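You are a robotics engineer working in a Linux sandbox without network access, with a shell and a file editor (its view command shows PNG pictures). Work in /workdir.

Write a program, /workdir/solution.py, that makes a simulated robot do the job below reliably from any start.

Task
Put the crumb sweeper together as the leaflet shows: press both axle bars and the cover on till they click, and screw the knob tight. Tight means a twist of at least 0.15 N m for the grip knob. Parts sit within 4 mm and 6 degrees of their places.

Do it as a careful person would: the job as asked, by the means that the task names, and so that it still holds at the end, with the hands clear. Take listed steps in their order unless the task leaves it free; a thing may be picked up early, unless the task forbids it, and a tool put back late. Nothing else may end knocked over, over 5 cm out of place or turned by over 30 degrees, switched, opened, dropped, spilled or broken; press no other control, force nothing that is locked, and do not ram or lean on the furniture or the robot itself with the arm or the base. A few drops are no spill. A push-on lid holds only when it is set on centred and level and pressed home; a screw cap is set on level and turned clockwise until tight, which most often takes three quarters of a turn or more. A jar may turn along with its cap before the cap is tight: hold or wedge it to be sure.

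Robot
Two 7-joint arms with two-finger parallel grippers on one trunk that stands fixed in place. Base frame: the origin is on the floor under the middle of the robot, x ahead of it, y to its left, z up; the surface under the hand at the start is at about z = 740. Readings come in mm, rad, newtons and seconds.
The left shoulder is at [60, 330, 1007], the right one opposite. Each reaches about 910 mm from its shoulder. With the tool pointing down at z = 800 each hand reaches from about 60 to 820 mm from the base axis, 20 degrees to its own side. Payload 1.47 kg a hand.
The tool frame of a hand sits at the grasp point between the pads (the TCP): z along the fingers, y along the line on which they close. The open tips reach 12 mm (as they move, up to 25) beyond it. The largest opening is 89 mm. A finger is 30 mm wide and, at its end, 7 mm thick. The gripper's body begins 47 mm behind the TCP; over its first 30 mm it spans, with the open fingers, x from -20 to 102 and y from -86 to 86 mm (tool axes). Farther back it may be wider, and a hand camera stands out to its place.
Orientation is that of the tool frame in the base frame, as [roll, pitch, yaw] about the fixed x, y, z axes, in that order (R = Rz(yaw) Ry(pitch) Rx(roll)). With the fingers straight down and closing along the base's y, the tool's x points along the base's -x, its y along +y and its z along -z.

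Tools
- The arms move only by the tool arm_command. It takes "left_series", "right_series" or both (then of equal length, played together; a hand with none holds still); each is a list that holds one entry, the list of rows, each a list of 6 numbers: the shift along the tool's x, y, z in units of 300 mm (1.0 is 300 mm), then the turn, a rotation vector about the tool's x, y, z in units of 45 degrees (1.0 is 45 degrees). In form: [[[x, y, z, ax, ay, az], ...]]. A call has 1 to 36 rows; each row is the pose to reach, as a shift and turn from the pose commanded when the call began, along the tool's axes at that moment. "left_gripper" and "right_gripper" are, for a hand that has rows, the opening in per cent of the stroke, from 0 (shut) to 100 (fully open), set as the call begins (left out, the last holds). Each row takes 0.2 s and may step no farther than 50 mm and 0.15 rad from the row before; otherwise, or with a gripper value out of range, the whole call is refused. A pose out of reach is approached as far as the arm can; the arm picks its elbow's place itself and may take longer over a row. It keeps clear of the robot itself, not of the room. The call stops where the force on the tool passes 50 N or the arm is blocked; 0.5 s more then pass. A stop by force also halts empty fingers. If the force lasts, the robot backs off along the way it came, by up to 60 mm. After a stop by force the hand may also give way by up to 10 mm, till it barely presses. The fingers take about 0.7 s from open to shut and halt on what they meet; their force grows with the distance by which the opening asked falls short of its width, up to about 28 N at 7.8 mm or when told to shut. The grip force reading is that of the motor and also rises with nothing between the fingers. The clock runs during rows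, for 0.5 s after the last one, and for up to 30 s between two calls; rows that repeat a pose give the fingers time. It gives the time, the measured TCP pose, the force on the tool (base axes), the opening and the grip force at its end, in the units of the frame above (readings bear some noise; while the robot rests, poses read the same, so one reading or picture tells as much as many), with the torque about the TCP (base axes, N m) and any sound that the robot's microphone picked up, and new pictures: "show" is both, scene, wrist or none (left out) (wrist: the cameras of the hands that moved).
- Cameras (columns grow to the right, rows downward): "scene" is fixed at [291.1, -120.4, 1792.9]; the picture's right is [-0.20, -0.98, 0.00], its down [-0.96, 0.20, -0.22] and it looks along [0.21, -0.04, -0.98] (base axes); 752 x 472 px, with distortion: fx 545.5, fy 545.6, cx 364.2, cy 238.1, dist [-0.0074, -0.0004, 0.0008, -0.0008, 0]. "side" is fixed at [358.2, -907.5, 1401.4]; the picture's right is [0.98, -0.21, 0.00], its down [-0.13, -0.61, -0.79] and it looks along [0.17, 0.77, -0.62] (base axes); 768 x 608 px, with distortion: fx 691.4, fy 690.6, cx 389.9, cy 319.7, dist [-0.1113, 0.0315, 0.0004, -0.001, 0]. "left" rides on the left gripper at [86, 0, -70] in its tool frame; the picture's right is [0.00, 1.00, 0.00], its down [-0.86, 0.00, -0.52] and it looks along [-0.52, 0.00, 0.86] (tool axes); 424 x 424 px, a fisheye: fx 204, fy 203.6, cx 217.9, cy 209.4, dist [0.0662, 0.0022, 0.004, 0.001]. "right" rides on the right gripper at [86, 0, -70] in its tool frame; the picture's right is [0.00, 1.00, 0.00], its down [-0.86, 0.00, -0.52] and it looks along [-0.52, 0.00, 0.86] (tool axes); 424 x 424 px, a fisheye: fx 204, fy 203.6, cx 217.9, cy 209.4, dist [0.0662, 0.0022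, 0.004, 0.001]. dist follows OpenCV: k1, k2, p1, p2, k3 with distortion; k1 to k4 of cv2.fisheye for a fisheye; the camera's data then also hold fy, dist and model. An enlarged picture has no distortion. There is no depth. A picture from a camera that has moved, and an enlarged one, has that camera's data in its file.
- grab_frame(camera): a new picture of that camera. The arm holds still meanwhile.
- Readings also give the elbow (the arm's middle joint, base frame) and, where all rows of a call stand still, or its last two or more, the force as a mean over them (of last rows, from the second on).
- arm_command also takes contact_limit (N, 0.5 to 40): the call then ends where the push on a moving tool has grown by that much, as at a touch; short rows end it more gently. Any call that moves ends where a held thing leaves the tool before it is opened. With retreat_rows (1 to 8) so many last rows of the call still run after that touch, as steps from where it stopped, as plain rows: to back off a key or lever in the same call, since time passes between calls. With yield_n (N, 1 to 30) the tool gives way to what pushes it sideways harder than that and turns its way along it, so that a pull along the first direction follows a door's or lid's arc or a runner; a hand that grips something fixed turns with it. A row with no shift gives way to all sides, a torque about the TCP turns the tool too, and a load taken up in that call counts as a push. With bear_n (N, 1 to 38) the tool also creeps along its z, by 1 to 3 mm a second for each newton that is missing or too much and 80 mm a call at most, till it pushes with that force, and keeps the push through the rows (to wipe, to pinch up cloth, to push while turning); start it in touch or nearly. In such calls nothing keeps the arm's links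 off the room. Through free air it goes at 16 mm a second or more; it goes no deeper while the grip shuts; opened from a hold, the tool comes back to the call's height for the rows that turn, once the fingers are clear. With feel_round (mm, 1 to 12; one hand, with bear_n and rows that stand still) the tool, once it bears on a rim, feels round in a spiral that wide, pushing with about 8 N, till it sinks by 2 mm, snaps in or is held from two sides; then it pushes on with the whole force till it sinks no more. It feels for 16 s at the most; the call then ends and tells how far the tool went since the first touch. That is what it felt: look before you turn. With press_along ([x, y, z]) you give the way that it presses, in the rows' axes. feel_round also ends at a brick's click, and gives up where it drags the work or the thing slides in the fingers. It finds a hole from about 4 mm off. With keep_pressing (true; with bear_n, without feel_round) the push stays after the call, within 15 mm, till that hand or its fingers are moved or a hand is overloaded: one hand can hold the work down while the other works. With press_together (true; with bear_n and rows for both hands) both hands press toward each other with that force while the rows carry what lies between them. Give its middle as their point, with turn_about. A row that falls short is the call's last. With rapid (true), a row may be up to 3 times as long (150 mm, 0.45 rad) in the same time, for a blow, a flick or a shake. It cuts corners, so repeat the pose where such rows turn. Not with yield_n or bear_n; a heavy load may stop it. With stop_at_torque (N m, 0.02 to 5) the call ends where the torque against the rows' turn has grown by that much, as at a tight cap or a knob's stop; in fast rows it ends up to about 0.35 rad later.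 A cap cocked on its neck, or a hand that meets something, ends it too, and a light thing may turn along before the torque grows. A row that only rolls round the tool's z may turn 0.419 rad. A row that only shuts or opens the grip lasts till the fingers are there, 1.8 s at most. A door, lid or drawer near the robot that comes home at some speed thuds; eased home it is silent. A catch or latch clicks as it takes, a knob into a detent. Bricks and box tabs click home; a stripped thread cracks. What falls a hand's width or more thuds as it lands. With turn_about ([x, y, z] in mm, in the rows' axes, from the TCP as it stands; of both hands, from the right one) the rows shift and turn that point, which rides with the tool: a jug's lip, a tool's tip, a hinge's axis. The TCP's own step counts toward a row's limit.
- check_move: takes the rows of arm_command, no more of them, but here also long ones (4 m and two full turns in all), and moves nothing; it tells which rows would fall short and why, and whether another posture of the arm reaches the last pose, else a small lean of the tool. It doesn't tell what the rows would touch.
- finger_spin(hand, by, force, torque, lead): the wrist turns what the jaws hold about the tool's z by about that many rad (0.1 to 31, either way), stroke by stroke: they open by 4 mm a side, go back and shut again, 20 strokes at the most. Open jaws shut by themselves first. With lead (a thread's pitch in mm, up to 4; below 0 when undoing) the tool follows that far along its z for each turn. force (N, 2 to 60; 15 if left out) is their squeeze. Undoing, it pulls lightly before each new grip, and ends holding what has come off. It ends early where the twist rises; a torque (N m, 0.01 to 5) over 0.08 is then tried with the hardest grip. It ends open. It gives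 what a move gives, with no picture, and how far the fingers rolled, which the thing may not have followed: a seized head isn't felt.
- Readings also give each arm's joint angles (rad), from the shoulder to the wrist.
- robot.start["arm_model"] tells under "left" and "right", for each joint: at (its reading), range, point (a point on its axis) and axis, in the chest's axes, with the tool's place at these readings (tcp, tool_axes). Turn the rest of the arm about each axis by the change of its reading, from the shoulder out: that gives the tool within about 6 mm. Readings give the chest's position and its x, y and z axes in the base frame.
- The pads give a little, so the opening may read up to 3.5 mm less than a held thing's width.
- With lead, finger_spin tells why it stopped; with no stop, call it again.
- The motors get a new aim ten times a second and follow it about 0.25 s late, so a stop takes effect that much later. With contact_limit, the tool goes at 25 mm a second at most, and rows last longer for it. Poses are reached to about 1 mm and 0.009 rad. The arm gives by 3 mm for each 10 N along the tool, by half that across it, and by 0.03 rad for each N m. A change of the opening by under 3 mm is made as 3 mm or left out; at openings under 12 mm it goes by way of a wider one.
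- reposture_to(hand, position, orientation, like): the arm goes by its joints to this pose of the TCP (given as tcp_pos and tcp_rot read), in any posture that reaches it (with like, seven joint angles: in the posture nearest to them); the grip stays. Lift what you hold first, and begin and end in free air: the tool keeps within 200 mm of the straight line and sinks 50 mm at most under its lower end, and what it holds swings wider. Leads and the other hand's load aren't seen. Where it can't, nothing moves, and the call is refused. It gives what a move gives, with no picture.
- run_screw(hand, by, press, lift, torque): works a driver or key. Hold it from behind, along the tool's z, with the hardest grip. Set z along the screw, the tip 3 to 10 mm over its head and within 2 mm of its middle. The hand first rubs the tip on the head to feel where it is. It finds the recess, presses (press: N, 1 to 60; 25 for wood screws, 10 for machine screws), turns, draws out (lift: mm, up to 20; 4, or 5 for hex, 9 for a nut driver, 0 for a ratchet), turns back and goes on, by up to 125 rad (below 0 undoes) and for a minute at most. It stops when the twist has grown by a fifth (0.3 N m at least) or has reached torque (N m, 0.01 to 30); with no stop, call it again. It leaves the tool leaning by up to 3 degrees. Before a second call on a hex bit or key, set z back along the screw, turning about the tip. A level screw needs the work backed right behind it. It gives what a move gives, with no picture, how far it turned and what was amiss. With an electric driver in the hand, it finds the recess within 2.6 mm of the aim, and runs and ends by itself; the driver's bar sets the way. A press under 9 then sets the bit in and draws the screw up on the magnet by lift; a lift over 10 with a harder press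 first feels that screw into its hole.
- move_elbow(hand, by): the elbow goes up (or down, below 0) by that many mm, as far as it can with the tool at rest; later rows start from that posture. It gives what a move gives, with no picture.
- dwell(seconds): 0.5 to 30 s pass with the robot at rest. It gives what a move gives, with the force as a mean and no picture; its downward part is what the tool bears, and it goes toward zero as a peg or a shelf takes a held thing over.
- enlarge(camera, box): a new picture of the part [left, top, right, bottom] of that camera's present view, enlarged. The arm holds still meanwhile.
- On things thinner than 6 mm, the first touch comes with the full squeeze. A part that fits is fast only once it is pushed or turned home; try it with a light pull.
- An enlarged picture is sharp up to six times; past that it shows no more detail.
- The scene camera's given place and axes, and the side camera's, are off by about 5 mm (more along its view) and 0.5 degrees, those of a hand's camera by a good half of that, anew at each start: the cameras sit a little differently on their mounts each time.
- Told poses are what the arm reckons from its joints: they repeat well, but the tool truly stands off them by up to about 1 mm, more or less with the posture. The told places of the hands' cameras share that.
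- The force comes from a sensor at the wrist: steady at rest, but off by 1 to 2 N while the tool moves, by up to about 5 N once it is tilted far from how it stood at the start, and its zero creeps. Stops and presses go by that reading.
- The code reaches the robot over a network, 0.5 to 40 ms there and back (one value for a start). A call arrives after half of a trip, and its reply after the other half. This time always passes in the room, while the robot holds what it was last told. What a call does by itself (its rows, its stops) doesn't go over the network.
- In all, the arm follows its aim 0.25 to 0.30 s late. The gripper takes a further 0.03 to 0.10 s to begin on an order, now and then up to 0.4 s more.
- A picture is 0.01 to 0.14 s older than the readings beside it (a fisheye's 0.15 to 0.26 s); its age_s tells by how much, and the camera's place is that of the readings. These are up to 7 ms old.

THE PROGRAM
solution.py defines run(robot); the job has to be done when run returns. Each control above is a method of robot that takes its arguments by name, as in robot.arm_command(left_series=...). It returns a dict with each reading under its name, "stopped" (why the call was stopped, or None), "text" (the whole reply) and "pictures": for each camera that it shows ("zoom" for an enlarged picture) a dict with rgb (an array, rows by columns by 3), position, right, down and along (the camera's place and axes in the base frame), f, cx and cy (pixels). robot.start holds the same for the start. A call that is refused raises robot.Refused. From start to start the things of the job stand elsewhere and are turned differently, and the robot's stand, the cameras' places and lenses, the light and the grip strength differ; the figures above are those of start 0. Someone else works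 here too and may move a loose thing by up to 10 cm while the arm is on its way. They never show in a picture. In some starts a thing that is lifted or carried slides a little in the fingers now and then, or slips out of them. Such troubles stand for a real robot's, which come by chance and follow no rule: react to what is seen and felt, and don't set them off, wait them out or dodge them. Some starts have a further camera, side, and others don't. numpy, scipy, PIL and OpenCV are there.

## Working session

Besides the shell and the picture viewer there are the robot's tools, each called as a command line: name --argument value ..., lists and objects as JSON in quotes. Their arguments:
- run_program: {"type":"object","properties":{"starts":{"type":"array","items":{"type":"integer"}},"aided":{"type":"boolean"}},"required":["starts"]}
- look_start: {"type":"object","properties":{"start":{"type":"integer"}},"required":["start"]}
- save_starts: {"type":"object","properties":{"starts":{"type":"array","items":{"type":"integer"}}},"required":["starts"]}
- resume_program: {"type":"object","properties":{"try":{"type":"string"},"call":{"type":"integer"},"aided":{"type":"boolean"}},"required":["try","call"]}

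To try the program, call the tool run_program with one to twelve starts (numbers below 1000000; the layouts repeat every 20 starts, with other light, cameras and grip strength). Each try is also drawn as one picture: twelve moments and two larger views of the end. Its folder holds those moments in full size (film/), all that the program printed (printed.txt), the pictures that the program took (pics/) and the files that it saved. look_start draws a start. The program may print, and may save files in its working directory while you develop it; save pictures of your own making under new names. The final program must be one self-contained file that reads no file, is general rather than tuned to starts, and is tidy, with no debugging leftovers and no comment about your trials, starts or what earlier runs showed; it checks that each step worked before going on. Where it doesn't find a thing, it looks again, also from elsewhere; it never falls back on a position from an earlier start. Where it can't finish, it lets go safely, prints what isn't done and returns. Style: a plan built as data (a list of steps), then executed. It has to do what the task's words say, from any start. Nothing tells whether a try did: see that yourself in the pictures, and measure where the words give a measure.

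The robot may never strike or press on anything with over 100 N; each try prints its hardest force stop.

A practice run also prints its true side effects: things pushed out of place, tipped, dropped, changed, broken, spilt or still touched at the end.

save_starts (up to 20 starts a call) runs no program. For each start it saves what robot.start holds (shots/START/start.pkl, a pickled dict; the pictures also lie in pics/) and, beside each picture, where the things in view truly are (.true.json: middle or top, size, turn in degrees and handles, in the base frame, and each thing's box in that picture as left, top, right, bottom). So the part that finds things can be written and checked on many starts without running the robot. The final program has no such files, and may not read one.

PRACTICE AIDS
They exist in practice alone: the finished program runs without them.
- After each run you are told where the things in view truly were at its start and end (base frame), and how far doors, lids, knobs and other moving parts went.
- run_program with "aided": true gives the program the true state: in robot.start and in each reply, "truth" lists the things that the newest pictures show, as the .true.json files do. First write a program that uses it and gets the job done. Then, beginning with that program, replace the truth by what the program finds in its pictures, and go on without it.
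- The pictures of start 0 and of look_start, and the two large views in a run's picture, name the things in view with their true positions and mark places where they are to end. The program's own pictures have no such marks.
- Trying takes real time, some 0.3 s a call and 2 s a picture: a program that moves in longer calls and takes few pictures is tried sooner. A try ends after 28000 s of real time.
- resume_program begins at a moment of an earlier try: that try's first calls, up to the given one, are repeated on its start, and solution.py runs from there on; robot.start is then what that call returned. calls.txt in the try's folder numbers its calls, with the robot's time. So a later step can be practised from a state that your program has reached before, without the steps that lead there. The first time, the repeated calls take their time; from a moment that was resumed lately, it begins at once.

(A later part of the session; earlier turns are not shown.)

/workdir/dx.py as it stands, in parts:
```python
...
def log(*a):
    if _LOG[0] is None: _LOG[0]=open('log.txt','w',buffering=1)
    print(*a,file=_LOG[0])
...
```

run_program --starts '[8,10,5,16]' --aided true

```text
start 8: the program ran to its end; ended at 737 s after 448 calls; force stops 1, the hardest at 50 N; side effects: none; picture: runs/026_start8/film.png
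truly, at the start (base frame, mm): sweeper chassis middle [552.0, -123.0, 754.0], turned -93.0 degrees; wheel axle middle [391.0, 29.0, 749.0], turned 166.0 degrees; brush roller middle [677.0, -208.0, 752.0], turned -139.0 degrees; crumb pan middle [700.0, -67.0, 752.0], turned 106.0 degrees; wheel axle middle [413.0, 141.0, 749.0], turned -67.0 degrees; brush roller middle [569.0, 171.0, 752.0], turned -80.0 degrees; crumb pan middle [736.0, 51.0, 752.0], turned 14.0 degrees; brush comb middle [658.0, 35.0, 751.0], turned -133.0 degrees; axle bar middle [377.0, -118.0, 745.0], turned -120.0 degrees; axle bar middle [453.0, -181.0, 745.0], turned 91.0 degrees; sweeper cover middle [531.0, -412.0, 762.0], turned -80.0 degrees; grip knob middle [361.0, -249.0, 757.0], turned -5.0 degrees
truly, at the end (base frame, mm): sweeper chassis middle [560.0, -119.0, 754.0], turned -91.0 degrees; crumb pan middle [561.0, -71.0, 755.0], turned 89.0 degrees; wheel axle middle [562.0, -42.0, 749.0], turned -91.0 degrees; crumb pan middle [558.0, -168.0, 755.0], turned 88.0 degrees; sweeper cover middle [560.0, -119.0, 778.0], turned -91.0 degrees; grip knob middle [560.0, -119.0, 806.0], turned 57.0 degrees; toothpick pot middle [430.0, 765.0, 770.0], turned -90.0 degrees; white dish middle [635.0, 695.0, 748.0], turned -90.0 degrees; soy sauce cruet middle [470.0, 850.0, 783.0], turned -90.0 degrees; vinegar cruet middle [560.0, 845.0, 783.0], turned -90.0 degrees
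put in the wheel axle: injected
put in the axle bar: injected
set on the grip knob: injected
The sweeper is put together and its knob is tight.

start 10: the program ran to its end; ended at 1550 s after 829 calls; force stops 0; side effects: none; picture: runs/026_start10/film.png
truly, at the start (base frame, mm): sweeper chassis middle [697.0, -101.0, 754.0], turned 92.0 degrees; wheel axle middle [512.0, -196.0, 749.0], turned -13.0 degrees; brush roller middle [764.0, 57.0, 752.0], turned -130.0 degrees; crumb pan middle [611.0, 196.0, 752.0], turned 15.0 degrees; wheel axle middle [634.0, 86.0, 749.0], turned -118.0 degrees; brush roller middle [490.0, 98.0, 752.0], turned -164.0 degrees; crumb pan middle [744.0, 182.0, 752.0], turned -139.0 degrees; brush comb middle [421.0, 156.0, 751.0], turned 24.0 degrees; axle bar middle [475.0, -6.0, 745.0], turned 158.0 degrees; axle bar middle [398.0, -207.0, 745.0], turned -79.0 degrees; sweeper cover middle [647.0, -381.0, 762.0], turned -82.0 degrees; grip knob middle [496.0, -303.0, 757.0], turned -57.0 degrees
truly, at the end (base frame, mm): sweeper chassis middle [687.0, -100.0, 754.0], turned 91.0 degrees; sweeper cover middle [687.0, -100.0, 779.0], turned -89.0 degrees; grip knob middle [687.0, -100.0, 807.0], turned -28.0 degrees; toothpick pot middle [480.0, 765.0, 770.0], turned -90.0 degrees; soy sauce cruet middle [520.0, 850.0, 783.0], turned -90.0 degrees; white dish middle [685.0, 695.0, 748.0], turned -90.0 degrees
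put in the wheel axle: injected
put in the wheel axle: the arm did not get where it was sent
put in the wheel axle: injected
put in the brush roller: the brush roller has slipped
put in the comb: injected
put in the crumb pan: injected
put in the crumb pan: injected
put in the crumb pan: the fingers met something at the crumb pan
put in the crumb pan: the fingers have missed the crumb pan
put in the crumb pan: the fingers have missed the crumb pan
put in the axle bar: injected
put in the axle bar: the sweeper had to be drawn nearer
put in the cover: the cover is not where it was
set on the grip knob: injected
The sweeper is put together and its knob is tight.

start 5: the program ran to its end; ended at 1231 s after 712 calls; force stops 0; side effects: none; picture: runs/026_start5/film.png
truly, at the start (base frame, mm): sweeper chassis middle [540.0, -150.0, 754.0], turned -90.0 degrees; wheel axle middle [425.0, -53.0, 749.0], turned -162.0 degrees; brush roller middle [412.0, -196.0, 752.0], turned -28.0 degrees; crumb pan middle [662.0, 58.0, 752.0], turned 103.0 degrees; wheel axle middle [616.0, 157.0, 749.0], turned -86.0 degrees; brush roller middle [368.0, 63.0, 752.0], turned 67.0 degrees; crumb pan middle [590.0, 36.0, 752.0], turned 6.0 degrees; brush comb middle [410.0, 176.0, 751.0], turned -127.0 degrees; axle bar middle [654.0, -145.0, 745.0], turned -108.0 degrees; axle bar middle [499.0, 77.0, 745.0], turned 102.0 degrees; sweeper cover middle [658.0, -438.0, 762.0], turned -92.0 degrees; grip knob middle [553.0, -412.0, 757.0], turned -174.0 degrees; leaflet middle [863.0, -59.0, 873.0], turned -98.0 degrees
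truly, at the end (base frame, mm): sweeper chassis middle [548.0, -143.0, 754.0], turned -90.0 degrees; wheel axle middle [548.0, -221.0, 749.0], turned 90.0 degrees; brush roller middle [548.0, -125.0, 752.0], turned -90.0 degrees; crumb pan middle [548.0, -193.0, 755.0], turned 90.0 degrees; wheel axle middle [549.0, -66.0, 749.0], turned -90.0 degrees; brush roller middle [547.0, -162.0, 752.0], turned 89.0 degrees; crumb pan middle [548.0, -95.0, 755.0], turned -90.0 degrees; brush comb middle [548.0, -143.0, 753.0], turned -91.0 degrees; axle bar middle [507.0, -143.0, 765.0], turned -90.0 degrees; axle bar middle [589.0, -143.0, 765.0], turned 90.0 degrees; sweeper cover middle [548.0, -143.0, 778.0], turned -90.0 degrees; grip knob middle [548.0, -143.0, 806.0], turned -156.0 degrees; toothpick pot middle [430.0, 715.0, 770.0], turned -90.0 degrees; soy sauce cruet middle [470.0, 800.0, 783.0], turned -90.0 degrees; white dish middle [635.0, 645.0, 748.0], turned -90.0 degrees; vinegar cruet middle [560.0, 795.0, 783.0], turned -90.0 degrees
put in the wheel axle: injected
put in the comb: injected
put in the crumb pan: injected
put in the axle bar: injected
put in the axle bar: the axle bar is not where it was
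press home the axle bar: the axle bar does not click
put in the axle bar: injected
set on the grip knob: injected
The sweeper is put together and its knob is tight.

start 16: the program ran to its end; ended at 187 s after 93 calls; force stops 0; side effects: none; picture: runs/026_start16/film.png
truly, at the start (base frame, mm): sweeper chassis middle [574.0, 1.0, 754.0], turned 162.0 degrees; wheel axle middle [264.0, -39.0, 749.0], turned 41.0 degrees; brush roller middle [503.0, 110.0, 752.0], turned -86.0 degrees; crumb pan middle [436.0, 294.0, 752.0], turned -113.0 degrees; wheel axle middle [540.0, 323.0, 749.0], turned 28.0 degrees; brush roller middle [657.0, 249.0, 752.0], turned -35.0 degrees; crumb pan middle [400.0, 72.0, 752.0], turned -96.0 degrees; brush comb middle [369.0, 144.0, 751.0], turned -94.0 degrees; axle bar middle [331.0, -20.0, 745.0], turned -90.0 degrees; axle bar middle [392.0, -110.0, 745.0], turned -101.0 degrees; sweeper cover middle [556.0, -220.0, 762.0], turned 139.0 degrees; grip knob middle [358.0, -373.0, 757.0], turned 23.0 degrees
truly, at the end (base frame, mm): sweeper chassis middle [574.0, 1.0, 754.0], turned 162.0 degrees; wheel axle middle [529.0, 77.0, 749.0], turned -106.0 degrees; brush roller middle [503.0, 110.0, 752.0], turned -86.0 degrees; crumb pan middle [436.0, 294.0, 752.0], turned -113.0 degrees; wheel axle middle [540.0, 323.0, 749.0], turned 28.0 degrees; brush roller middle [657.0, 249.0, 752.0], turned -35.0 degrees; crumb pan middle [400.0, 72.0, 752.0], turned -96.0 degrees; brush comb middle [369.0, 144.0, 751.0], turned -94.0 degrees; axle bar middle [331.0, -20.0, 745.0], turned -90.0 degrees; axle bar middle [392.0, -110.0, 745.0], turned -101.0 degrees; sweeper cover middle [556.0, -220.0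, 762.0], turned 139.0 degrees; grip knob middle [358.0, -373.0, 757.0], turned 23.0 degrees; white dish middle [535.0, 745.0, 748.0], turned -90.0 degrees; toothpick pot middle [330.0, 815.0, 770.0], turned -90.0 degrees; tasting cup middle [305.0, -840.0, 757.0], turned -90.0 degrees; funnel lid middle [395.0, -850.0, 748.0], turned -90.0 degrees
put in the wheel axle: injected
put in the wheel axle: the fingers have missed the wheel axle
put in the wheel axle: the fingers have missed the wheel axle
put in the wheel axle: the fingers have missed the wheel axle
put in the wheel axle: the fingers have missed the wheel axle
put in the wheel axle: the fingers have missed the wheel axle
Not done: put in the wheel axle, put in the wheel axle, put in the brush roller, put in the brush roller, put in the comb, put in the crumb pan, put in the crumb pan, put in the axle bar, press home the axle bar, put in the axle bar, press home the axle bar, put in the cover, press home the cover, set on the grip knob, tighten the grip knob
```

```bash
cd /workdir; for s in 5 10 16; do echo == $s; grep -n "STRAY\|PUSHED\|DROPPED\|SETBACK\|SHORT" runs/026_start$s/log.txt | cut -c1-150; done; grep -n "STOP.*force\|passed\|50 N" runs/026_start8/log.txt | cut -c1-330
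```

```text
== 5
55:DROPPED wheel axle by
56:SETBACK injected
69:STRAY wheel axle ('up', '[480.11 -129.78 749.01] yaw 90.43 tilt 0.00', 'room 5') truth ([480.0, -129.0, 749.0], 7)
75:PUSHED True
87:STRAY wheel axle ('up', '[480.38 -10.21 748.74] yaw -91.05 tilt 0.01', 'room 4') truth ([481.0, -10.0, 749.0], 0)
107:STRAY wheel axle None truth ([421.0, -40.0, 749.0], 0)
115:STRAY wheel axle ('up', '[419.89 -39.59 748.74] yaw -134.90 tilt 0.01', 'room 50') truth ([421.0, -40.0, 749.0], 0)
224:DROPPED comb tip
225:SETBACK injected
238:STRAY comb ('up', '[433.70 -37.37 750.83] yaw -148.21 tilt 0.01', 'room 39') truth ([435.0, -37.0, 751.0], 180)
325:DROPPED crumb pan on
326:SETBACK injected
339:STRAY crumb pan ('up', '[508.50 -74.72 776.57] yaw 155.81 tilt 16.42', 'room 0') truth ([509.0, -75.0, 777.0], 15)
356:STRAY crumb pan ('up', '[420.53 0.90 751.21] yaw -135.15 tilt 0.01', 'room 51') truth ([422.0, 1.0, 752.0], 0)
403:DROPPED axle bar tip
404:SETBACK injected
417:STRAY axle bar ('up', '[515.82 148.48 745.01] yaw 101.61 tilt 0.01', 'room 21') truth ([515.0, 149.0, 745.0], 0)
422:SETBACK the axle bar is not where it was
473:SETBACK the axle bar does not click
484:STRAY axle bar ('up', '[500.28 -147.38 764.17] yaw -90.27 tilt 1.34', 'room 0') truth ([501.0, -147.0, 765.0], 180)
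501:STRAY axle bar ('up', '[440.32 0.15 744.18] yaw -90.10 tilt 0.01', 'room 50') truth ([441.0, 1.0, 745.0], 180)
552:STRAY axle bar ('rolled0', '[432.21 -50.74 744.11] yaw 44.99 tilt 0.01', 'room 42') truth ([433.0, -50.0, 745.0], 90)
588:STRAY axle bar ('up', '[430.95 -49.88 744.05] yaw -135.01 tilt 0.01', 'room 43') truth ([432.0, -49.0, 745.0], 0)
643:DROPPED axle bar tip
644:SETBACK injected
652:SHORT 3.7302354873183288 True
656:STRAY axle bar ('rolled0', '[430.54 7.34 744.00] yaw -135.34 tilt 0.01', 'room 83') truth ([432.0, 8.0, 745.0], 90)
690:STRAY axle bar ('up', '[449.50 30.84 744.00] yaw -135.76 tilt 0.02', 'room 86') truth ([451.0, 31.0, 745.0], 0)
792:DROPPED grip knob tip
793:SETBACK injected
804:STRAY grip knob ('up', '[425.05 12.19 757.18] yaw 172.21 tilt 0.00', 'room 62') truth ([427.0, 12.0, 757.0], 0)
== 10
22:DROPPED wheel axle by
23:SETBACK injected
34:STRAY wheel axle ('up', '[642.32 -97.01 750.48] yaw -88.13 tilt 3.05', 'room 0') truth ([641.0, -97.0, 749.0], 25)
39:PUSHED True
51:STRAY wheel axle ('up', '[644.66 -216.67 746.40] yaw -88.28 tilt 1.41', 'room 0') truth ([645.0, -217.0, 749.0], 23)
68:STRAY wheel axle ('up', '[480.75 -119.65 748.75] yaw 0.07 tilt 0.01', 'room 52') truth ([481.0, -121.0, 749.0], 23)
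81:SHORT 18.18620252928102 False
82:SETBACK the arm did not get where it was sent
97:STRAY wheel axle ('up', '[480.32 -121.18 748.81] yaw 179.15 tilt 0.00', 'room 51') truth ([480.0, -121.0, 749.0], 23)
144:DROPPED wheel axle by
145:SETBACK injected
156:STRAY wheel axle ('up', '[640.76 -92.09 749.76] yaw -87.86 tilt 2.39', 'room 2') truth ([639.0, -91.0, 749.0], 2)
161:PUSHED True
172:STRAY wheel axle ('up', '[633.76 28.50 748.84] yaw 93.43 tilt 0.01', 'room 3') truth ([634.0, 27.0, 749.0], 0)
189:STRAY wheel axle ('up', '[459.85 -100.33 748.81] yaw 134.88 tilt 0.01', 'room 54') truth ([460.0, -102.0, 749.0], 0)
265:SETBACK the brush roller has slipped
275:STRAY brush roller ('up', '[739.11 86.02 751.86] yaw 137.82 tilt 0.00', 'room 47') truth ([738.0, 83.0, 752.0], 22)
339:DROPPED comb tip
340:SETBACK injected
351:STRAY comb ('rolled0', '[446.29 117.54 745.68] yaw 54.85 tilt 0.01', 'room 61') truth ([446.0, 117.0, 744.0], 90)
383:STRAY comb ('up', '[501.40 119.23 752.53] yaw 44.86 tilt 0.01', 'room 68') truth ([501.0, 119.0, 751.0], 0)
446:DROPPED crumb pan on
447:SETBACK injected
458:STRAY crumb pan ('rolled1', '[701.24 -145.96 756.85] yaw -178.66 tilt 0.81', 'room 0') truth ([701.0, -146.0, 755.0], 180)
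475:STRAY crumb pan ('rolled1', '[499.95 80.11 753.23] yaw 44.79 tilt 0.01', 'room 55') truth ([499.0, 80.0, 752.0], 180)
522:STRAY crumb pan ('up', '[500.92 140.07 753.02] yaw 44.42 tilt 0.01', 'room 111') truth ([501.0, 139.0, 752.0], 0)
585:DROPPED crumb pan on
586:SETBACK injected
597:STRAY crumb pan ('up', '[700.91 -67.06 772.04] yaw -172.89 tilt 35.27', 'room 0') truth ([702.0, -66.0, 778.0], 41)
601:SETBACK the fingers met something at the crumb pan
612:STRAY crumb pan ('rolled0', '[702.47 -68.62 777.97] yaw -177.79 tilt 28.18', 'room 0') truth ([702.0, -69.0, 777.0], 62)
615:SHORT 3.4724675830560776 True
620:SETBACK the fingers have missed the crumb pan
631:STRAY crumb pan ('rolled0', '[697.78 -83.58 759.32] yaw 2.19 tilt 13.49', 'room 0') truth ([702.0, -76.0, 776.0], 16)
632:PUSHED False
638:SETBACK the fingers have missed the crumb pan
649:STRAY crumb pan ('up', '[700.51 -71.43 769.96] yaw 175.99 tilt 16.13', 'room 0') truth ([702.0, -71.0, 775.0], 17)
666:STRAY crumb pan ('up', '[501.19 81.23 752.76] yaw 47.07 tilt 0.01', 'room 57') truth ([501.0, 80.0, 752.0], 0)
713:DROPPED axle bar tip
714:SETBACK injected
723:STRAY axle bar ('up', '[477.23 1.73 745.98] yaw -136.08 tilt 0.01', 'room 65') truth ([477.0, 1.0, 745.0], 0)
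766:SETBACK the sweeper had to be drawn nearer
814:SETBACK the cover is not where it was
823:STRAY cover ('up', '[646.74 -379.21 760.86] yaw 97.58 tilt 0.05', 'room 70') truth ([647.0, -381.0, 762.0], 0)
879:DROPPED grip knob tip
880:SETBACK injected
891:STRAY grip knob ('rolled1', '[445.17 17.43 761.98] yaw 115.97 tilt 0.01', 'room 158') truth ([446.0, 17.0, 760.0], 71)
923:STRAY grip knob ('up', '[639.14 305.96 757.36] yaw 121.15 tilt 0.00', 'room 279') truth ([640.0, 306.0, 757.0], 0)
== 16
23:DROPPED wheel axle by
24:SETBACK injected
38:STRAY wheel axle ('up', '[586.58 61.21 748.79] yaw 164.39 tilt 0.00', 'room 4') truth ([587.0, 61.0, 749.0], 96)
43:PUSHED True
55:STRAY wheel axle ('up', '[528.54 77.96 748.73] yaw 164.15 tilt 0.01', 'room 0') truth ([529.0, 77.0, 749.0], 90)
56:PUSHED False
62:SETBACK the fingers have missed the wheel axle
75:STRAY wheel axle ('up', '[528.39 77.86 748.59] yaw 164.13 tilt 0.01', 'room 0') truth ([529.0, 77.0, 749.0], 90)
76:PUSHED False
82:SETBACK the fingers have missed the wheel axle
95:STRAY wheel axle ('up', '[528.67 77.70 748.66] yaw 164.30 tilt 0.00', 'room 0') truth ([529.0, 77.0, 749.0], 90)
96:PUSHED False
102:SETBACK the fingers have missed the wheel axle
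115:STRAY wheel axle ('up', '[528.58 77.63 748.61] yaw 164.05 tilt 0.00', 'room 0') truth ([529.0, 77.0, 749.0], 90)
116:PUSHED False
122:SETBACK the fingers have missed the wheel axle
135:STRAY wheel axle ('up', '[528.55 78.15 748.62] yaw 164.07 tilt 0.00', 'room 0') truth ([529.0, 77.0, 749.0], 90)
136:PUSHED False
142:SETBACK the fingers have missed the wheel axle
446:#309 494s _drop<fetch<put_in r [412.20 48.80 795.40] yaw 45.38 tilt 74.40 F [-0.7  0.5  0.8] T [0.09 0.12 0.02] o 43.5 q7 0.51 STOP row 12 the force on the tool passed its limit at 50 N (the readings are from after the stop); the commanded pose is now the measured one
```

```bash
cd /workdir; sed -n 76,83p runs/026_start10/log.txt | cut -c1-220; echo; sed -n 762,772p runs/026_start10/log.txt | cut -c1-260;  echo; sed -n 808,815p runs/026_start10/log.txt | cut -c1-220; echo; sed -n 836,866p runs/026_start10/log.txt | cut -c1-220; python3 - <<'E'
import glob,re,collections
H=collections.defaultdict(list)
for f in glob.glob('/workdir/runs/01[67]_*/log.txt')+glob.glob('/workdir/runs/02*/log.txt'):
    for l in open(f):
        m=re.match(r'\s+BEAR (\D+) \[\S+ \S+ (\S+)\]',l)
        if m: H[m.group(1)].append(float(m.group(2)))
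import numpy as np
for k,v in H.items(): print(k,len(v),np.round(np.percentile(v,[0,2,10,50,90]),1))
E
```

```text
#56 131s pick<pick<fetch r [481.20 -120.40 786.80] yaw 0.11 tilt 0.11 F [-0.2 -0.3 -0.3] T [ 0.05 -0.02  0.01] o 27.5 q7 0.95
#57 132s lower<grasp<pick r [480.80 -120.20 769.80] yaw 0.11 tilt 0.11 F [-0.4 -0.6  0.2] T [ 0.1  -0.05  0.01] o 27.5 q7 0.98
#58 134s grip<grasp<pick r [480.80 -120.20 769.70] yaw 0.11 tilt 0.11 F [-0.4 -0.6  0. ] T [ 0.09 -0.06  0.01] o 9.5 q7 0.98
#59 135s grasp<pick<pick r [480.50 -120.60 789.40] yaw 0.11 tilt 0.11 F [-0.2 -0.2 -0.1] T [ 0.04 -0.03  0.  ] o 9.5 q7 0.94
#60 139s travel<convey<put_in r [680.80 -30.90 822.10] yaw 1.26 tilt 0.15 F [-0.1  0.1 -0.2] T [-0.01 -0.02  0.01] o 9.5 q7 0.85
SHORT 18.18620252928102 False
SETBACK the arm did not get where it was sent
#61 140s rise<free_hand<run r [682.10 -32.70 837.10] yaw 0.92 tilt 0.12 F [-0.2  0.1  0. ] T [-0.01 -0.03  0.01] o 9.5 q7 0.85

#567 1054s travel<approach<shove r [780.80 -67.30 817.40] yaw 20.00 tilt 25.67 F [-0.6 -1.4  0.2] T [ 0.16 -0.06  0.08] o 0.0 q7 -0.17
#568 1059s lower<shove<draw_nearer r [780.90 -67.50 772.60] yaw 20.00 tilt 25.67 F [-0.5 -1.5  0.7] T [ 0.15 -0.02  0.09] o 0.0 q7 -0.21
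#569 1062s shove<draw_nearer<reach_seat r [738.80 -82.80 773.00] yaw 20.00 tilt 25.67 F [ 0.4 -1.1  1.4] T [ 0.1  -0.06  0.06] o 0.0 q7 -0.26
#570 1063s rise<shove<draw_nearer r [738.50 -83.10 817.80] yaw 19.88 tilt 25.67 F [-0.6 -1.5  0.2] T [ 0.16 -0.07  0.08] o 0.0 q7 -0.23
SETBACK the sweeper had to be drawn nearer
#571 1064s rise<free_hand<run r [739.00 -82.30 847.80] yaw 20.00 tilt 25.67 F [-0.5 -1.4  0.3] T [ 0.15 -0.04  0.08] o 0.0 q7 -0.21
#572 1069s travel<park<use r [380.40 -520.20 999.70] yaw -60.22 tilt 0.19 F [-0.4 -0.6 -0.2] T [ 0.05 -0.05  0.01] o 0.0 q7 0.86
#573 pic scene overviews<survey<find_chassis
#574 pic side overviews<survey<find_chassis
SURVEY [679.65 -111.35 740.01] yaw 90.82 tilt 0.00 [('cover', 644, -391), ('bar', 395, -215), ('knob', 493, -312)]
== PICK axle bar right lean 0

#600 1119s bear<press_home<run r [724.00 -100.50 792.40] yaw 90.70 tilt 0.67 F [-5.5 -2.4 21.1] T [-0.17  0.03  0.  ] o 0.0 q7 -0.92 heard: snap
#601 1120s rise<press_home<run r [721.50 -101.40 823.20] yaw 90.93 tilt 0.19 F [-0.7 -0.5  0.1] T [ 0.04 -0.1   0.  ] o 0.0 q7 -0.93
== PICK cover right lean 0
#602 1124s travel<approach<pick r [645.20 -391.50 834.10] yaw 7.28 tilt 0.11 F [-0.4 -0.4 -0.3] T [ 0.03 -0.06  0.  ] o 51.2 q7 0.34
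#603 pic right look<sight<pick
      fit fit_on_table [646.17 -379.57 739.38] yaw -82.14 tilt 0.03 sup 0.58 n 388
SETBACK the cover is not where it was
#604 1128s rise<free_hand<run r [644.70 -391.10 863.80] yaw 7.28 tilt 0.19 F [-0.2 -0.1 -0.3] T [-0.02 -0.03  0.  ] o 51.2 q7 0.33

#621 pic right look<measure<put_in
      fit measure_held [-0.24 -1.00 -0.89] yaw -0.02 tilt 0.11 sup 0.83 n 408
      fit measure_sweeper [681.41 -100.78 738.45] yaw 90.91 tilt 0.05 sup 0.88 n 419
#622 1156s put_in<lay_in<run r [682.30 -100.70 841.60] yaw 0.92 tilt 0.11 F [-0.5 -0.5 -0.6] T [ 0.05 -0.08  0.01] o 34.0 q7 0.75
#623 1158s put_in<lay_in<run r [682.70 -101.20 818.50] yaw 0.92 tilt 0.09 F [-0.6 -0.4 -0.9] T [ 0.02 -0.09  0.  ] o 34.0 q7 0.76
#624 pic right look<measure<put_in
      fit measure_held [-0.35 -1.21 -1.06] yaw -0.08 tilt 0.12 sup 0.85 n 326
      fit measure_sweeper [682.01 -101.68 739.10] yaw 90.94 tilt 0.02 sup 0.81 n 156
#625 1159s settle<put_in<lay_in r [683.60 -101.90 819.20] yaw 0.92 tilt 0.09 F [-0.7 -0.5 -1. ] T [ 0.03 -0.1   0.01] o 34.0 q7 0.76
#626 1162s lower<put_in<lay_in r [683.80 -102.00 800.40] yaw 0.92 tilt 0.09 F [-0.7 -0.7  0.5] T [ 0.05 -0.11  0.01] o 34.0 q7 0.77 STOP row 10 
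#627 1163s bear<put_in<lay_in r [684.10 -102.00 800.30] yaw 0.92 tilt 0.09 F [-2.2 -1.6  4.7] T [ 0.01 -0.04  0.01] o 34.0 q7 0.77
      BEAR cover [0.07 -0.88 15.51] yaw 179.90 tilt 0.20 contact [ 3.79 -5.53]
#628 1164s rise<release<lay_in r [684.10 -102.10 800.40] yaw 0.92 tilt 0.09 F [-0.7 -0.6  0.5] T [ 0.02 -0.09  0.  ] o 34.0 q7 0.77
#629 1166s grip<release<lay_in r [684.10 -102.10 800.40] yaw 0.92 tilt 0.09 F [-0.6 -0.5  0.2] T [ 0.04 -0.08  0.01] o 40.0 q7 0.77
#630 1167s rise<release<lay_in r [683.60 -101.90 835.00] yaw 0.92 tilt 0.09 F [-0.5 -0.3  0. ] T [ 0.02 -0.07  0.01] o 40.0 q7 0.75
#631 pic right look<lay_in<run
      fit measure_sweeper [682.70 -101.80 738.59] yaw 91.01 tilt 0.12 sup 0.76 n 315
      fit lay_in [-0.13 -0.09 15.64] yaw -0.12 tilt 0.25 sup 0.79 n 391
      AGREE 1.00
#632 1169s hover<press_home<run r [682.50 -102.10 814.20] yaw 0.92 tilt 0.09 F [-0.4 -0.6  0. ] T [ 0.05 -0.06  0.02] o 44.0 q7 0.77
#633 1170s press_home<run<run r [682.90 -101.80 803.70] yaw 0.92 tilt 0.09 F [-1.  -0.4  0.3] T [ 0.03 -0.15  0.01] o 44.0 q7 0.77
#634 1172s lower<press_home<run r [683.00 -101.80 797.50] yaw 0.92 tilt 0.09 F [-0.4 -0.5  0.8] T [ 0.03 -0.05  0.01] o 44.0 q7 0.77 STOP row 6 (
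#635 1174s bear<press_home<run r [683.10 -101.50 797.30] yaw 1.03 tilt 0.09 F [-2.1 -1.5  5.1] T [0.02 0.02 0.04] o 44.0 q7 0.77
#636 1176s bear<press_home<run r [683.40 -101.10 797.00] yaw 0.92 tilt 0.02 F [-4.3 -2.  14.2] T [-0.17  0.18  0.02] o 44.9 q7 0.77
#637 1177s bear<press_home<run r [684.60 -99.90 797.30] yaw 0.92 tilt 0.15 F [-6.5 -2.9 22.8] T [-0.14  0.23  0.04] o 41.1 q7 0.77
#638 1179s bear<press_home<run r [684.50 -99.50 796.40] yaw 0.92 tilt 0.17 F [-7.7 -3.9 29.4] T [-0.26  0.36  0.04] o 42.0 q7 0.77 heard: snap
#639 1180s rise<press_home<run r [683.00 -102.40 816.70] yaw 0.80 tilt 0.24 F [-0.5 -0.4 -0.2] T [ 0.01 -0.07  0.  ] o 44.0 q7 0.76 heard: pop STOP row 4 (the held thing left the tool; the commanded pose is now the measu
#640 1181s rise<press_home<run r [682.90 -102.40 831.20] yaw 0.92 tilt 0.21 F [ 0.  -0.7  0.3] T [0.07 0.   0.01] o 44.0 q7 0.76
== PICK grip knob right lean 0
#641 1184s travel<approach<pick r [492.90 -312.10 830.60] yaw 0.29 tilt 0.15 F [-0.4 -0.5  0.1] T [ 0.04 -0.05  0.02] o 62.1 q7 0.73
#642 pic right look<sight<pick
wheel axle 66 [ 8.5  8.6  8.9  9.5 10.2]
brush roller 62 [11.4 11.6 11.8 12.4 13.2]
comb 48 [ 4.6  5.1  5.6  6.6 14.3]
crumb pan 71 [1.5 1.9 2.3 2.9 7.2]
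axle bar 74 [20.4 20.9 21.4 22.9 26.4]
cover 30 [15.5 15.9 16.4 16.7 17. ]
grip knob 294 [46.7 47.6 48.2 52.5 56.1]
```

```bash
cd /workdir; grep -h -o "heard: [a-z, ]*" runs/*/log.txt | sort | uniq -c; grep -n "heard: .*pop" runs/*/log.txt | cut -c1-250; echo; grep -n "left the tool" runs/01[4-9]*/log.txt runs/02*/log.txt | grep press_home | cut -c1-200 | head -30
```

```text
      1 heard: pop 
    118 heard: snap
      2 heard: snap 
      1 heard: snap stops so far
      1 heard: thud
      1 heard: thud 
runs/026_start10/log.txt:862:#639 1180s rise<press_home<run r [683.00 -102.40 816.70] yaw 0.80 tilt 0.24 F [-0.5 -0.4 -0.2] T [ 0.01 -0.07  0.  ] o 44.0 q7 0.76 heard: pop STOP row 4 (the held thing left the tool; the commanded pose is now the measur

runs/014_start102/log.txt:460:#278 390s rise<press_home<run r [497.30 11.00 822.20] yaw 3.09 tilt 0.03 F [-0.4  1.2  0.9] T [-0.18 -0.03 -0.01] o 39.9 q7 0.36 STOP row 4 (the held thing left the tool;
runs/014_start103/log.txt:438:#266 381s rise<press_home<run r [533.70 -27.20 822.10] yaw 66.00 tilt 0.15 F [-0.5 -0.2 -0.4] T [ 0.04 -0.08  0.01] o 40.5 q7 -0.23 STOP row 4 (the held thing left the to
runs/014_start105/log.txt:407:#247 370s rise<press_home<run r [545.10 -148.00 824.90] yaw -0.40 tilt 0.03 F [ 0.3  0.3 -0.3] T [-0.02  0.05  0.  ] o 39.5 q7 0.17 STOP row 4 (the held thing left the to
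runs/014_start106/log.txt:399:#240 330s rise<press_home<run r [381.80 -77.00 819.70] yaw 22.92 tilt 0.09 F [-0.3  0.   1. ] T [ 0.   -0.03  0.02] o 40.0 q7 0.28 STOP row 3 (the held thing left the too
runs/014_start107/log.txt:416:#252 349s rise<press_home<run r [516.80 22.20 820.40] yaw 89.78 tilt 0.27 F [ 0.  -0.1  0.4] T [-0.03 -0.01  0.  ] o 39.7 q7 -0.98 STOP row 4 (the held thing left the too
runs/014_start108/log.txt:540:#329 460s rise<press_home<run r [550.60 -122.50 825.70] yaw -4.64 tilt 0.02 F [-0.3 -0.1 -0.5] T [ 0.03 -0.04  0.02] o 40.5 q7 0.33 STOP row 4 (the held thing left the to
runs/016_start101/log.txt:388:#235 326s rise<press_home<run r [419.60 -47.70 821.90] yaw 19.19 tilt 0.09 F [-0.3 -0.3 -0.2] T [ 0.06 -0.05  0.  ] o 44.4 q7 0.29 STOP row 4 (the held thing left the too
runs/016_start109/log.txt:402:#244 353s rise<press_home<run r [431.20 -86.30 819.10] yaw -7.22 tilt 0.09 F [-0.6 -0.1 -0.4] T [ 0.01 -0.1   0.  ] o 44.2 q7 0.74 STOP row 3 (the held thing left the too
runs/016_start110/log.txt:460:#286 428s rise<press_home<run r [702.30 -99.00 818.30] yaw 2.29 tilt 0.12 F [0.2 0.  0. ] T [ 0.    0.   -0.01] o 44.1 q7 0.31 STOP row 4 (the held thing left the tool; t
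runs/016_start111/log.txt:392:#239 353s rise<press_home<run r [504.20 -206.90 818.30] yaw 91.21 tilt 0.03 F [ 0.1  0.1 -0.2] T [-0.01  0.02  0.  ] o 44.0 q7 -1.03 STOP row 3 (the held thing left the t
runs/016_start112/log.txt:444:#273 387s rise<press_home<run r [542.30 -232.40 820.10] yaw 5.10 tilt 0.12 F [-0.3  0.3 -0.3] T [-0.06 -0.05 -0.01] o 43.6 q7 -0.38 STOP row 3 (the held thing left the to
runs/016_start113/log.txt:393:#240 333s rise<press_home<run r [526.50 -24.70 816.20] yaw 7.79 tilt 0.12 F [-0.3 -0.3  0.5] T [ 0.03 -0.04  0.  ] o 44.0 q7 0.39 STOP row 3 (the held thing left the tool
runs/016_start114/log.txt:398:#242 350s rise<press_home<run r [545.90 -150.60 819.80] yaw -0.46 tilt 0.09 F [-0.3  0.3 -0.3] T [-0.03 -0.01  0.01] o 44.0 q7 0.26 STOP row 4 (the held thing left the to
runs/016_start115/log.txt:404:#246 341s rise<press_home<run r [485.80 -102.10 823.60] yaw -1.32 tilt 0.21 F [ 0.  -0.4 -0.4] T [ 0.06 -0.01  0.  ] o 43.7 q7 0.49 STOP row 4 (the held thing left the to
runs/016_start117/log.txt:407:#248 362s bear<_bear<press_home r [426.40 -79.00 799.00] yaw 90.93 tilt 0.03 F [-0.1  0.2 -0.8] T [-0.03 -0.02 -0.01] o 44.5 q7 -0.87 heard: snap STOP row 3 (the held thi
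runs/016_start118/log.txt:400:#243 342s rise<press_home<run r [594.90 -9.60 818.50] yaw 0.57 tilt 0.09 F [-0.6  0.3  0. ] T [-0.03 -0.07  0.01] o 44.1 q7 0.28 STOP row 4 (the held thing left the tool;
runs/016_start119/log.txt:461:#281 388s rise<press_home<run r [573.90 -144.40 813.50] yaw 0.63 tilt 0.31 F [ 0.  -0.3 -0.1] T [0.05 0.01 0.02] o 43.6 q7 0.15 STOP row 3 (the held thing left the tool; 
runs/017_start120/log.txt:429:#262 358s rise<press_home<run r [497.50 -159.20 818.60] yaw -0.92 tilt 0.17 F [-0.2  0.2  0.1] T [-0.04 -0.02  0.  ] o 43.6 q7 0.39 STOP row 3 (the held thing left the to
runs/017_start121/log.txt:528:#321 435s rise<press_home<run r [419.90 -44.70 820.80] yaw 18.68 tilt 0.21 F [-0.3  0.3 -0.7] T [-0.07 -0.05  0.01] o 44.1 q7 0.32 STOP row 4 (the held thing left the too
runs/017_start122/log.txt:410:#250 370s rise<press_home<run r [502.30 11.40 819.70] yaw 3.32 tilt 0.09 F [-0.1  0.2  0.3] T [-0.01 -0.02 -0.03] o 44.5 q7 0.43 STOP row 4 (the held thing left the tool;
runs/017_start123/log.txt:427:#260 372s rise<press_home<run r [533.40 -27.00 822.10] yaw 67.49 tilt 0.09 F [0.5 0.3 0.6] T [-0.05  0.06  0.  ] o 43.6 q7 -0.55 STOP row 4 (the held thing left the tool;
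runs/017_start124/log.txt:411:#251 361s rise<press_home<run r [509.80 -24.10 824.20] yaw -21.60 tilt 0.34 F [-0.7  0.1  0.5] T [-0.01 -0.09 -0.01] o 43.5 q7 0.90 STOP row 4 (the held thing left the to
runs/017_start125/log.txt:413:#252 366s rise<press_home<run r [544.20 -145.10 820.00] yaw 0.40 tilt 0.15 F [ 0.1 -0.6 -0.2] T [0.1  0.04 0.  ] o 43.5 q7 0.81 STOP row 3 (the held thing left the tool; 
runs/017_start126/log.txt:413:#250 362s rise<press_home<run r [384.50 -79.40 815.30] yaw 22.00 tilt 0.09 F [-0.6 -0.1 -0.4] T [ 0.02 -0.07  0.  ] o 44.3 q7 0.30 STOP row 3 (the held thing left the too
runs/017_start127/log.txt:407:#247 362s bear<_bear<press_home r [523.20 25.40 798.20] yaw 89.78 tilt 0.03 F [ 1.   0.  -0.6] T [0.03 0.15 0.  ] o 43.7 q7 -0.75 heard: snap STOP row 6 (the held thing l
runs/017_start129/log.txt:493:#303 424s rise<press_home<run r [436.20 -87.90 822.40] yaw -7.51 tilt 0.09 F [ 0.1  0.5 -0.1] T [-0.07  0.03 -0.01] o 43.9 q7 0.73 STOP row 4 (the held thing left the too
runs/017_start130/log.txt:472:#294 433s rise<press_home<run r [701.10 -102.50 815.20] yaw 0.97 tilt 0.15 F [0.  0.7 0.5] T [-0.1  -0.01  0.  ] o 44.0 q7 0.30 STOP row 4 (the held thing left the tool; 
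runs/017_start136/log.txt:397:#239 356s rise<press_home<run r [580.60 -3.50 817.70] yaw 71.79 tilt 0.24 F [ 0.5  0.1 -0.3] T [-0.04  0.08  0.01] o 44.9 q7 -0.77 STOP row 4 (the held thing left the too
runs/021_start3/log.txt:934:#699 1218s rise<press_home<run r [537.00 -37.20 816.00] yaw 66.98 tilt 0.11 F [-0.2 -0.4  0.1] T [ 0.04 -0.03  0.  ] o 44.5 q7 -0.53 STOP row 3 (the held thing left the too
runs/022_start10/log.txt:499:#351 635s rise<press_home<run r [625.40 -118.50 812.00] yaw 6.30 tilt 0.21 F [-0.1 -0.7  0.1] T [0.1  0.01 0.02] o 44.0 q7 0.23 STOP row 3 (the held thing left the tool; t
```

```bash
cd /workdir; for f in runs/01[67]_*/log.txt runs/02[236]*/log.txt; do grep "press_home" $f | tail -8 | grep "bear<\|rise<" | awk -v f=${f:5:12} 'BEGIN{printf "%s ",f} {for(i=1;i<=NF;i++) if($i=="o") printf "%s%s ",$(i+1),($0~/snap/?"*":"")} END{print ""}'; done
```

```text
016_start101 0.0 44.0 44.9 43.6* 44.4 
016_start109 0.0 44.2 39.0 42.9* 44.2 
016_start110 0.0 44.1 44.7 41.6* 44.1 
016_start111 0.0 44.0 44.4 41.2* 44.0 
016_start112 0.0 43.9 44.9 41.2* 43.6 
016_start113 0.0 44.0 44.9 42.8* 44.0 
016_start114 0.0 44.0 44.9 41.6* 44.0 
016_start115 43.9 40.0 41.2 42.3* 43.7 
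016_start116 
016_start117 0.0 44.5 39.5 44.5* 44.5 
016_start118 0.0 44.1 44.5 42.9* 44.1 
016_start119 0.0 43.9 44.8 46.1* 43.6 
017_start120 43.9 50.0 42.5* 43.6 43.6 
017_start121 44.1 39.5 42.8* 44.1 44.1 
017_start122 44.1 44.9 41.7* 44.5 44.5 
017_start123 44.0 44.9 42.0* 43.6 43.6 
017_start124 44.0 41.6 41.2* 43.5 43.5 
017_start125 44.1 39.1 42.0* 43.5 43.5 
017_start126 44.1 44.7 44.7* 44.3 44.3 
017_start127 0.0 44.1 39.9 43.7* 43.7 
017_start128 0.0* 0.0 44.0 41.2* 44.0 
017_start129 43.9 44.9 42.5* 43.9 43.9 
017_start130 44.0 44.5 42.5* 44.0 44.0 
017_start136 43.7 44.9 45.3* 44.9 44.9 
022_start10/ 44.0 38.4 47.9* 44.0 44.0 
023_start10/ 
023_start11/ 44.3 45.0 42.5* 44.0 44.0 
023_start3/l 44.2 44.8 42.2* 44.5 44.5 
023_start8/l 
026_start10/ 44.0 44.9 41.1 42.0* 44.0 44.0 
026_start16/ 
026_start5/l 43.9 44.9 40.8* 43.6 43.6 
026_start8/l 44.0 44.5 41.5* 44.0 44.0 
```

```bash
cd /workdir && ls && wc -l src/*.py && cat mk.sh && cat ed.py
```

```text
cal.pkl
devlib.py
dv.py
dx.py
e1.py
e1_old.py
e2.py
e3.py
e4.py
e5.py
e6.py
e7.py
e8.py
ed.py
m1.py
m10.py
m11.py
m12.py
m13.py
m14.py
m15.py
m16.py
m17.py
m18.py
m19.py
m2.py
m20.py
m21.py
m22.py
m23.py
m24.py
m25.py
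m26.py
m27.py
m28.py
m29.py
m3.py
m30.py
m31.py
m32.py
m33.py
m34.py
m35.py
m36.py
m4.py
m5.py
m6.py
m7.py
m8.py
m9.py
mk.sh
mont.py
mount9.pkl
ortho.py
p40.py
p41.py
p42.py
p43.py
p44.py
p45.py
p46.py
p47.py
pfit.py
pics
runs
shots
sm.py
solution.py
src
src_v1
src_v2
src_v3
start0
tl.py
v
   75 src/a_head.py
  117 src/b_solid.py
  111 src/c_parts.py
  179 src/d_view.py
  134 src/e_find.py
  183 src/f_hand.py
  144 src/g_bench.py
  422 src/h_skills.py
  197 src/h_strays.py
   86 src/i_plan.py
 1648 total
#!/bin/bash
# development build: library parts + logging + experiment
cat src/*.py dx.py "$@" > solution.py; python3 -c "exec(open('solution.py').read())"
def sub(p,old,new,count=1):
    p='/workdir/src/'+p; s=open(p).read(); assert old in s,(p,old); open(p,'w').write(s.replace(old,new,count))
def span(p,a,b,new):
    p='/workdir/src/'+p; s=open(p).read(); i=s.index(a); j=s.index(b,i) if b else len(s); open(p,'w').write(s[:i]+new+s[j:])
```

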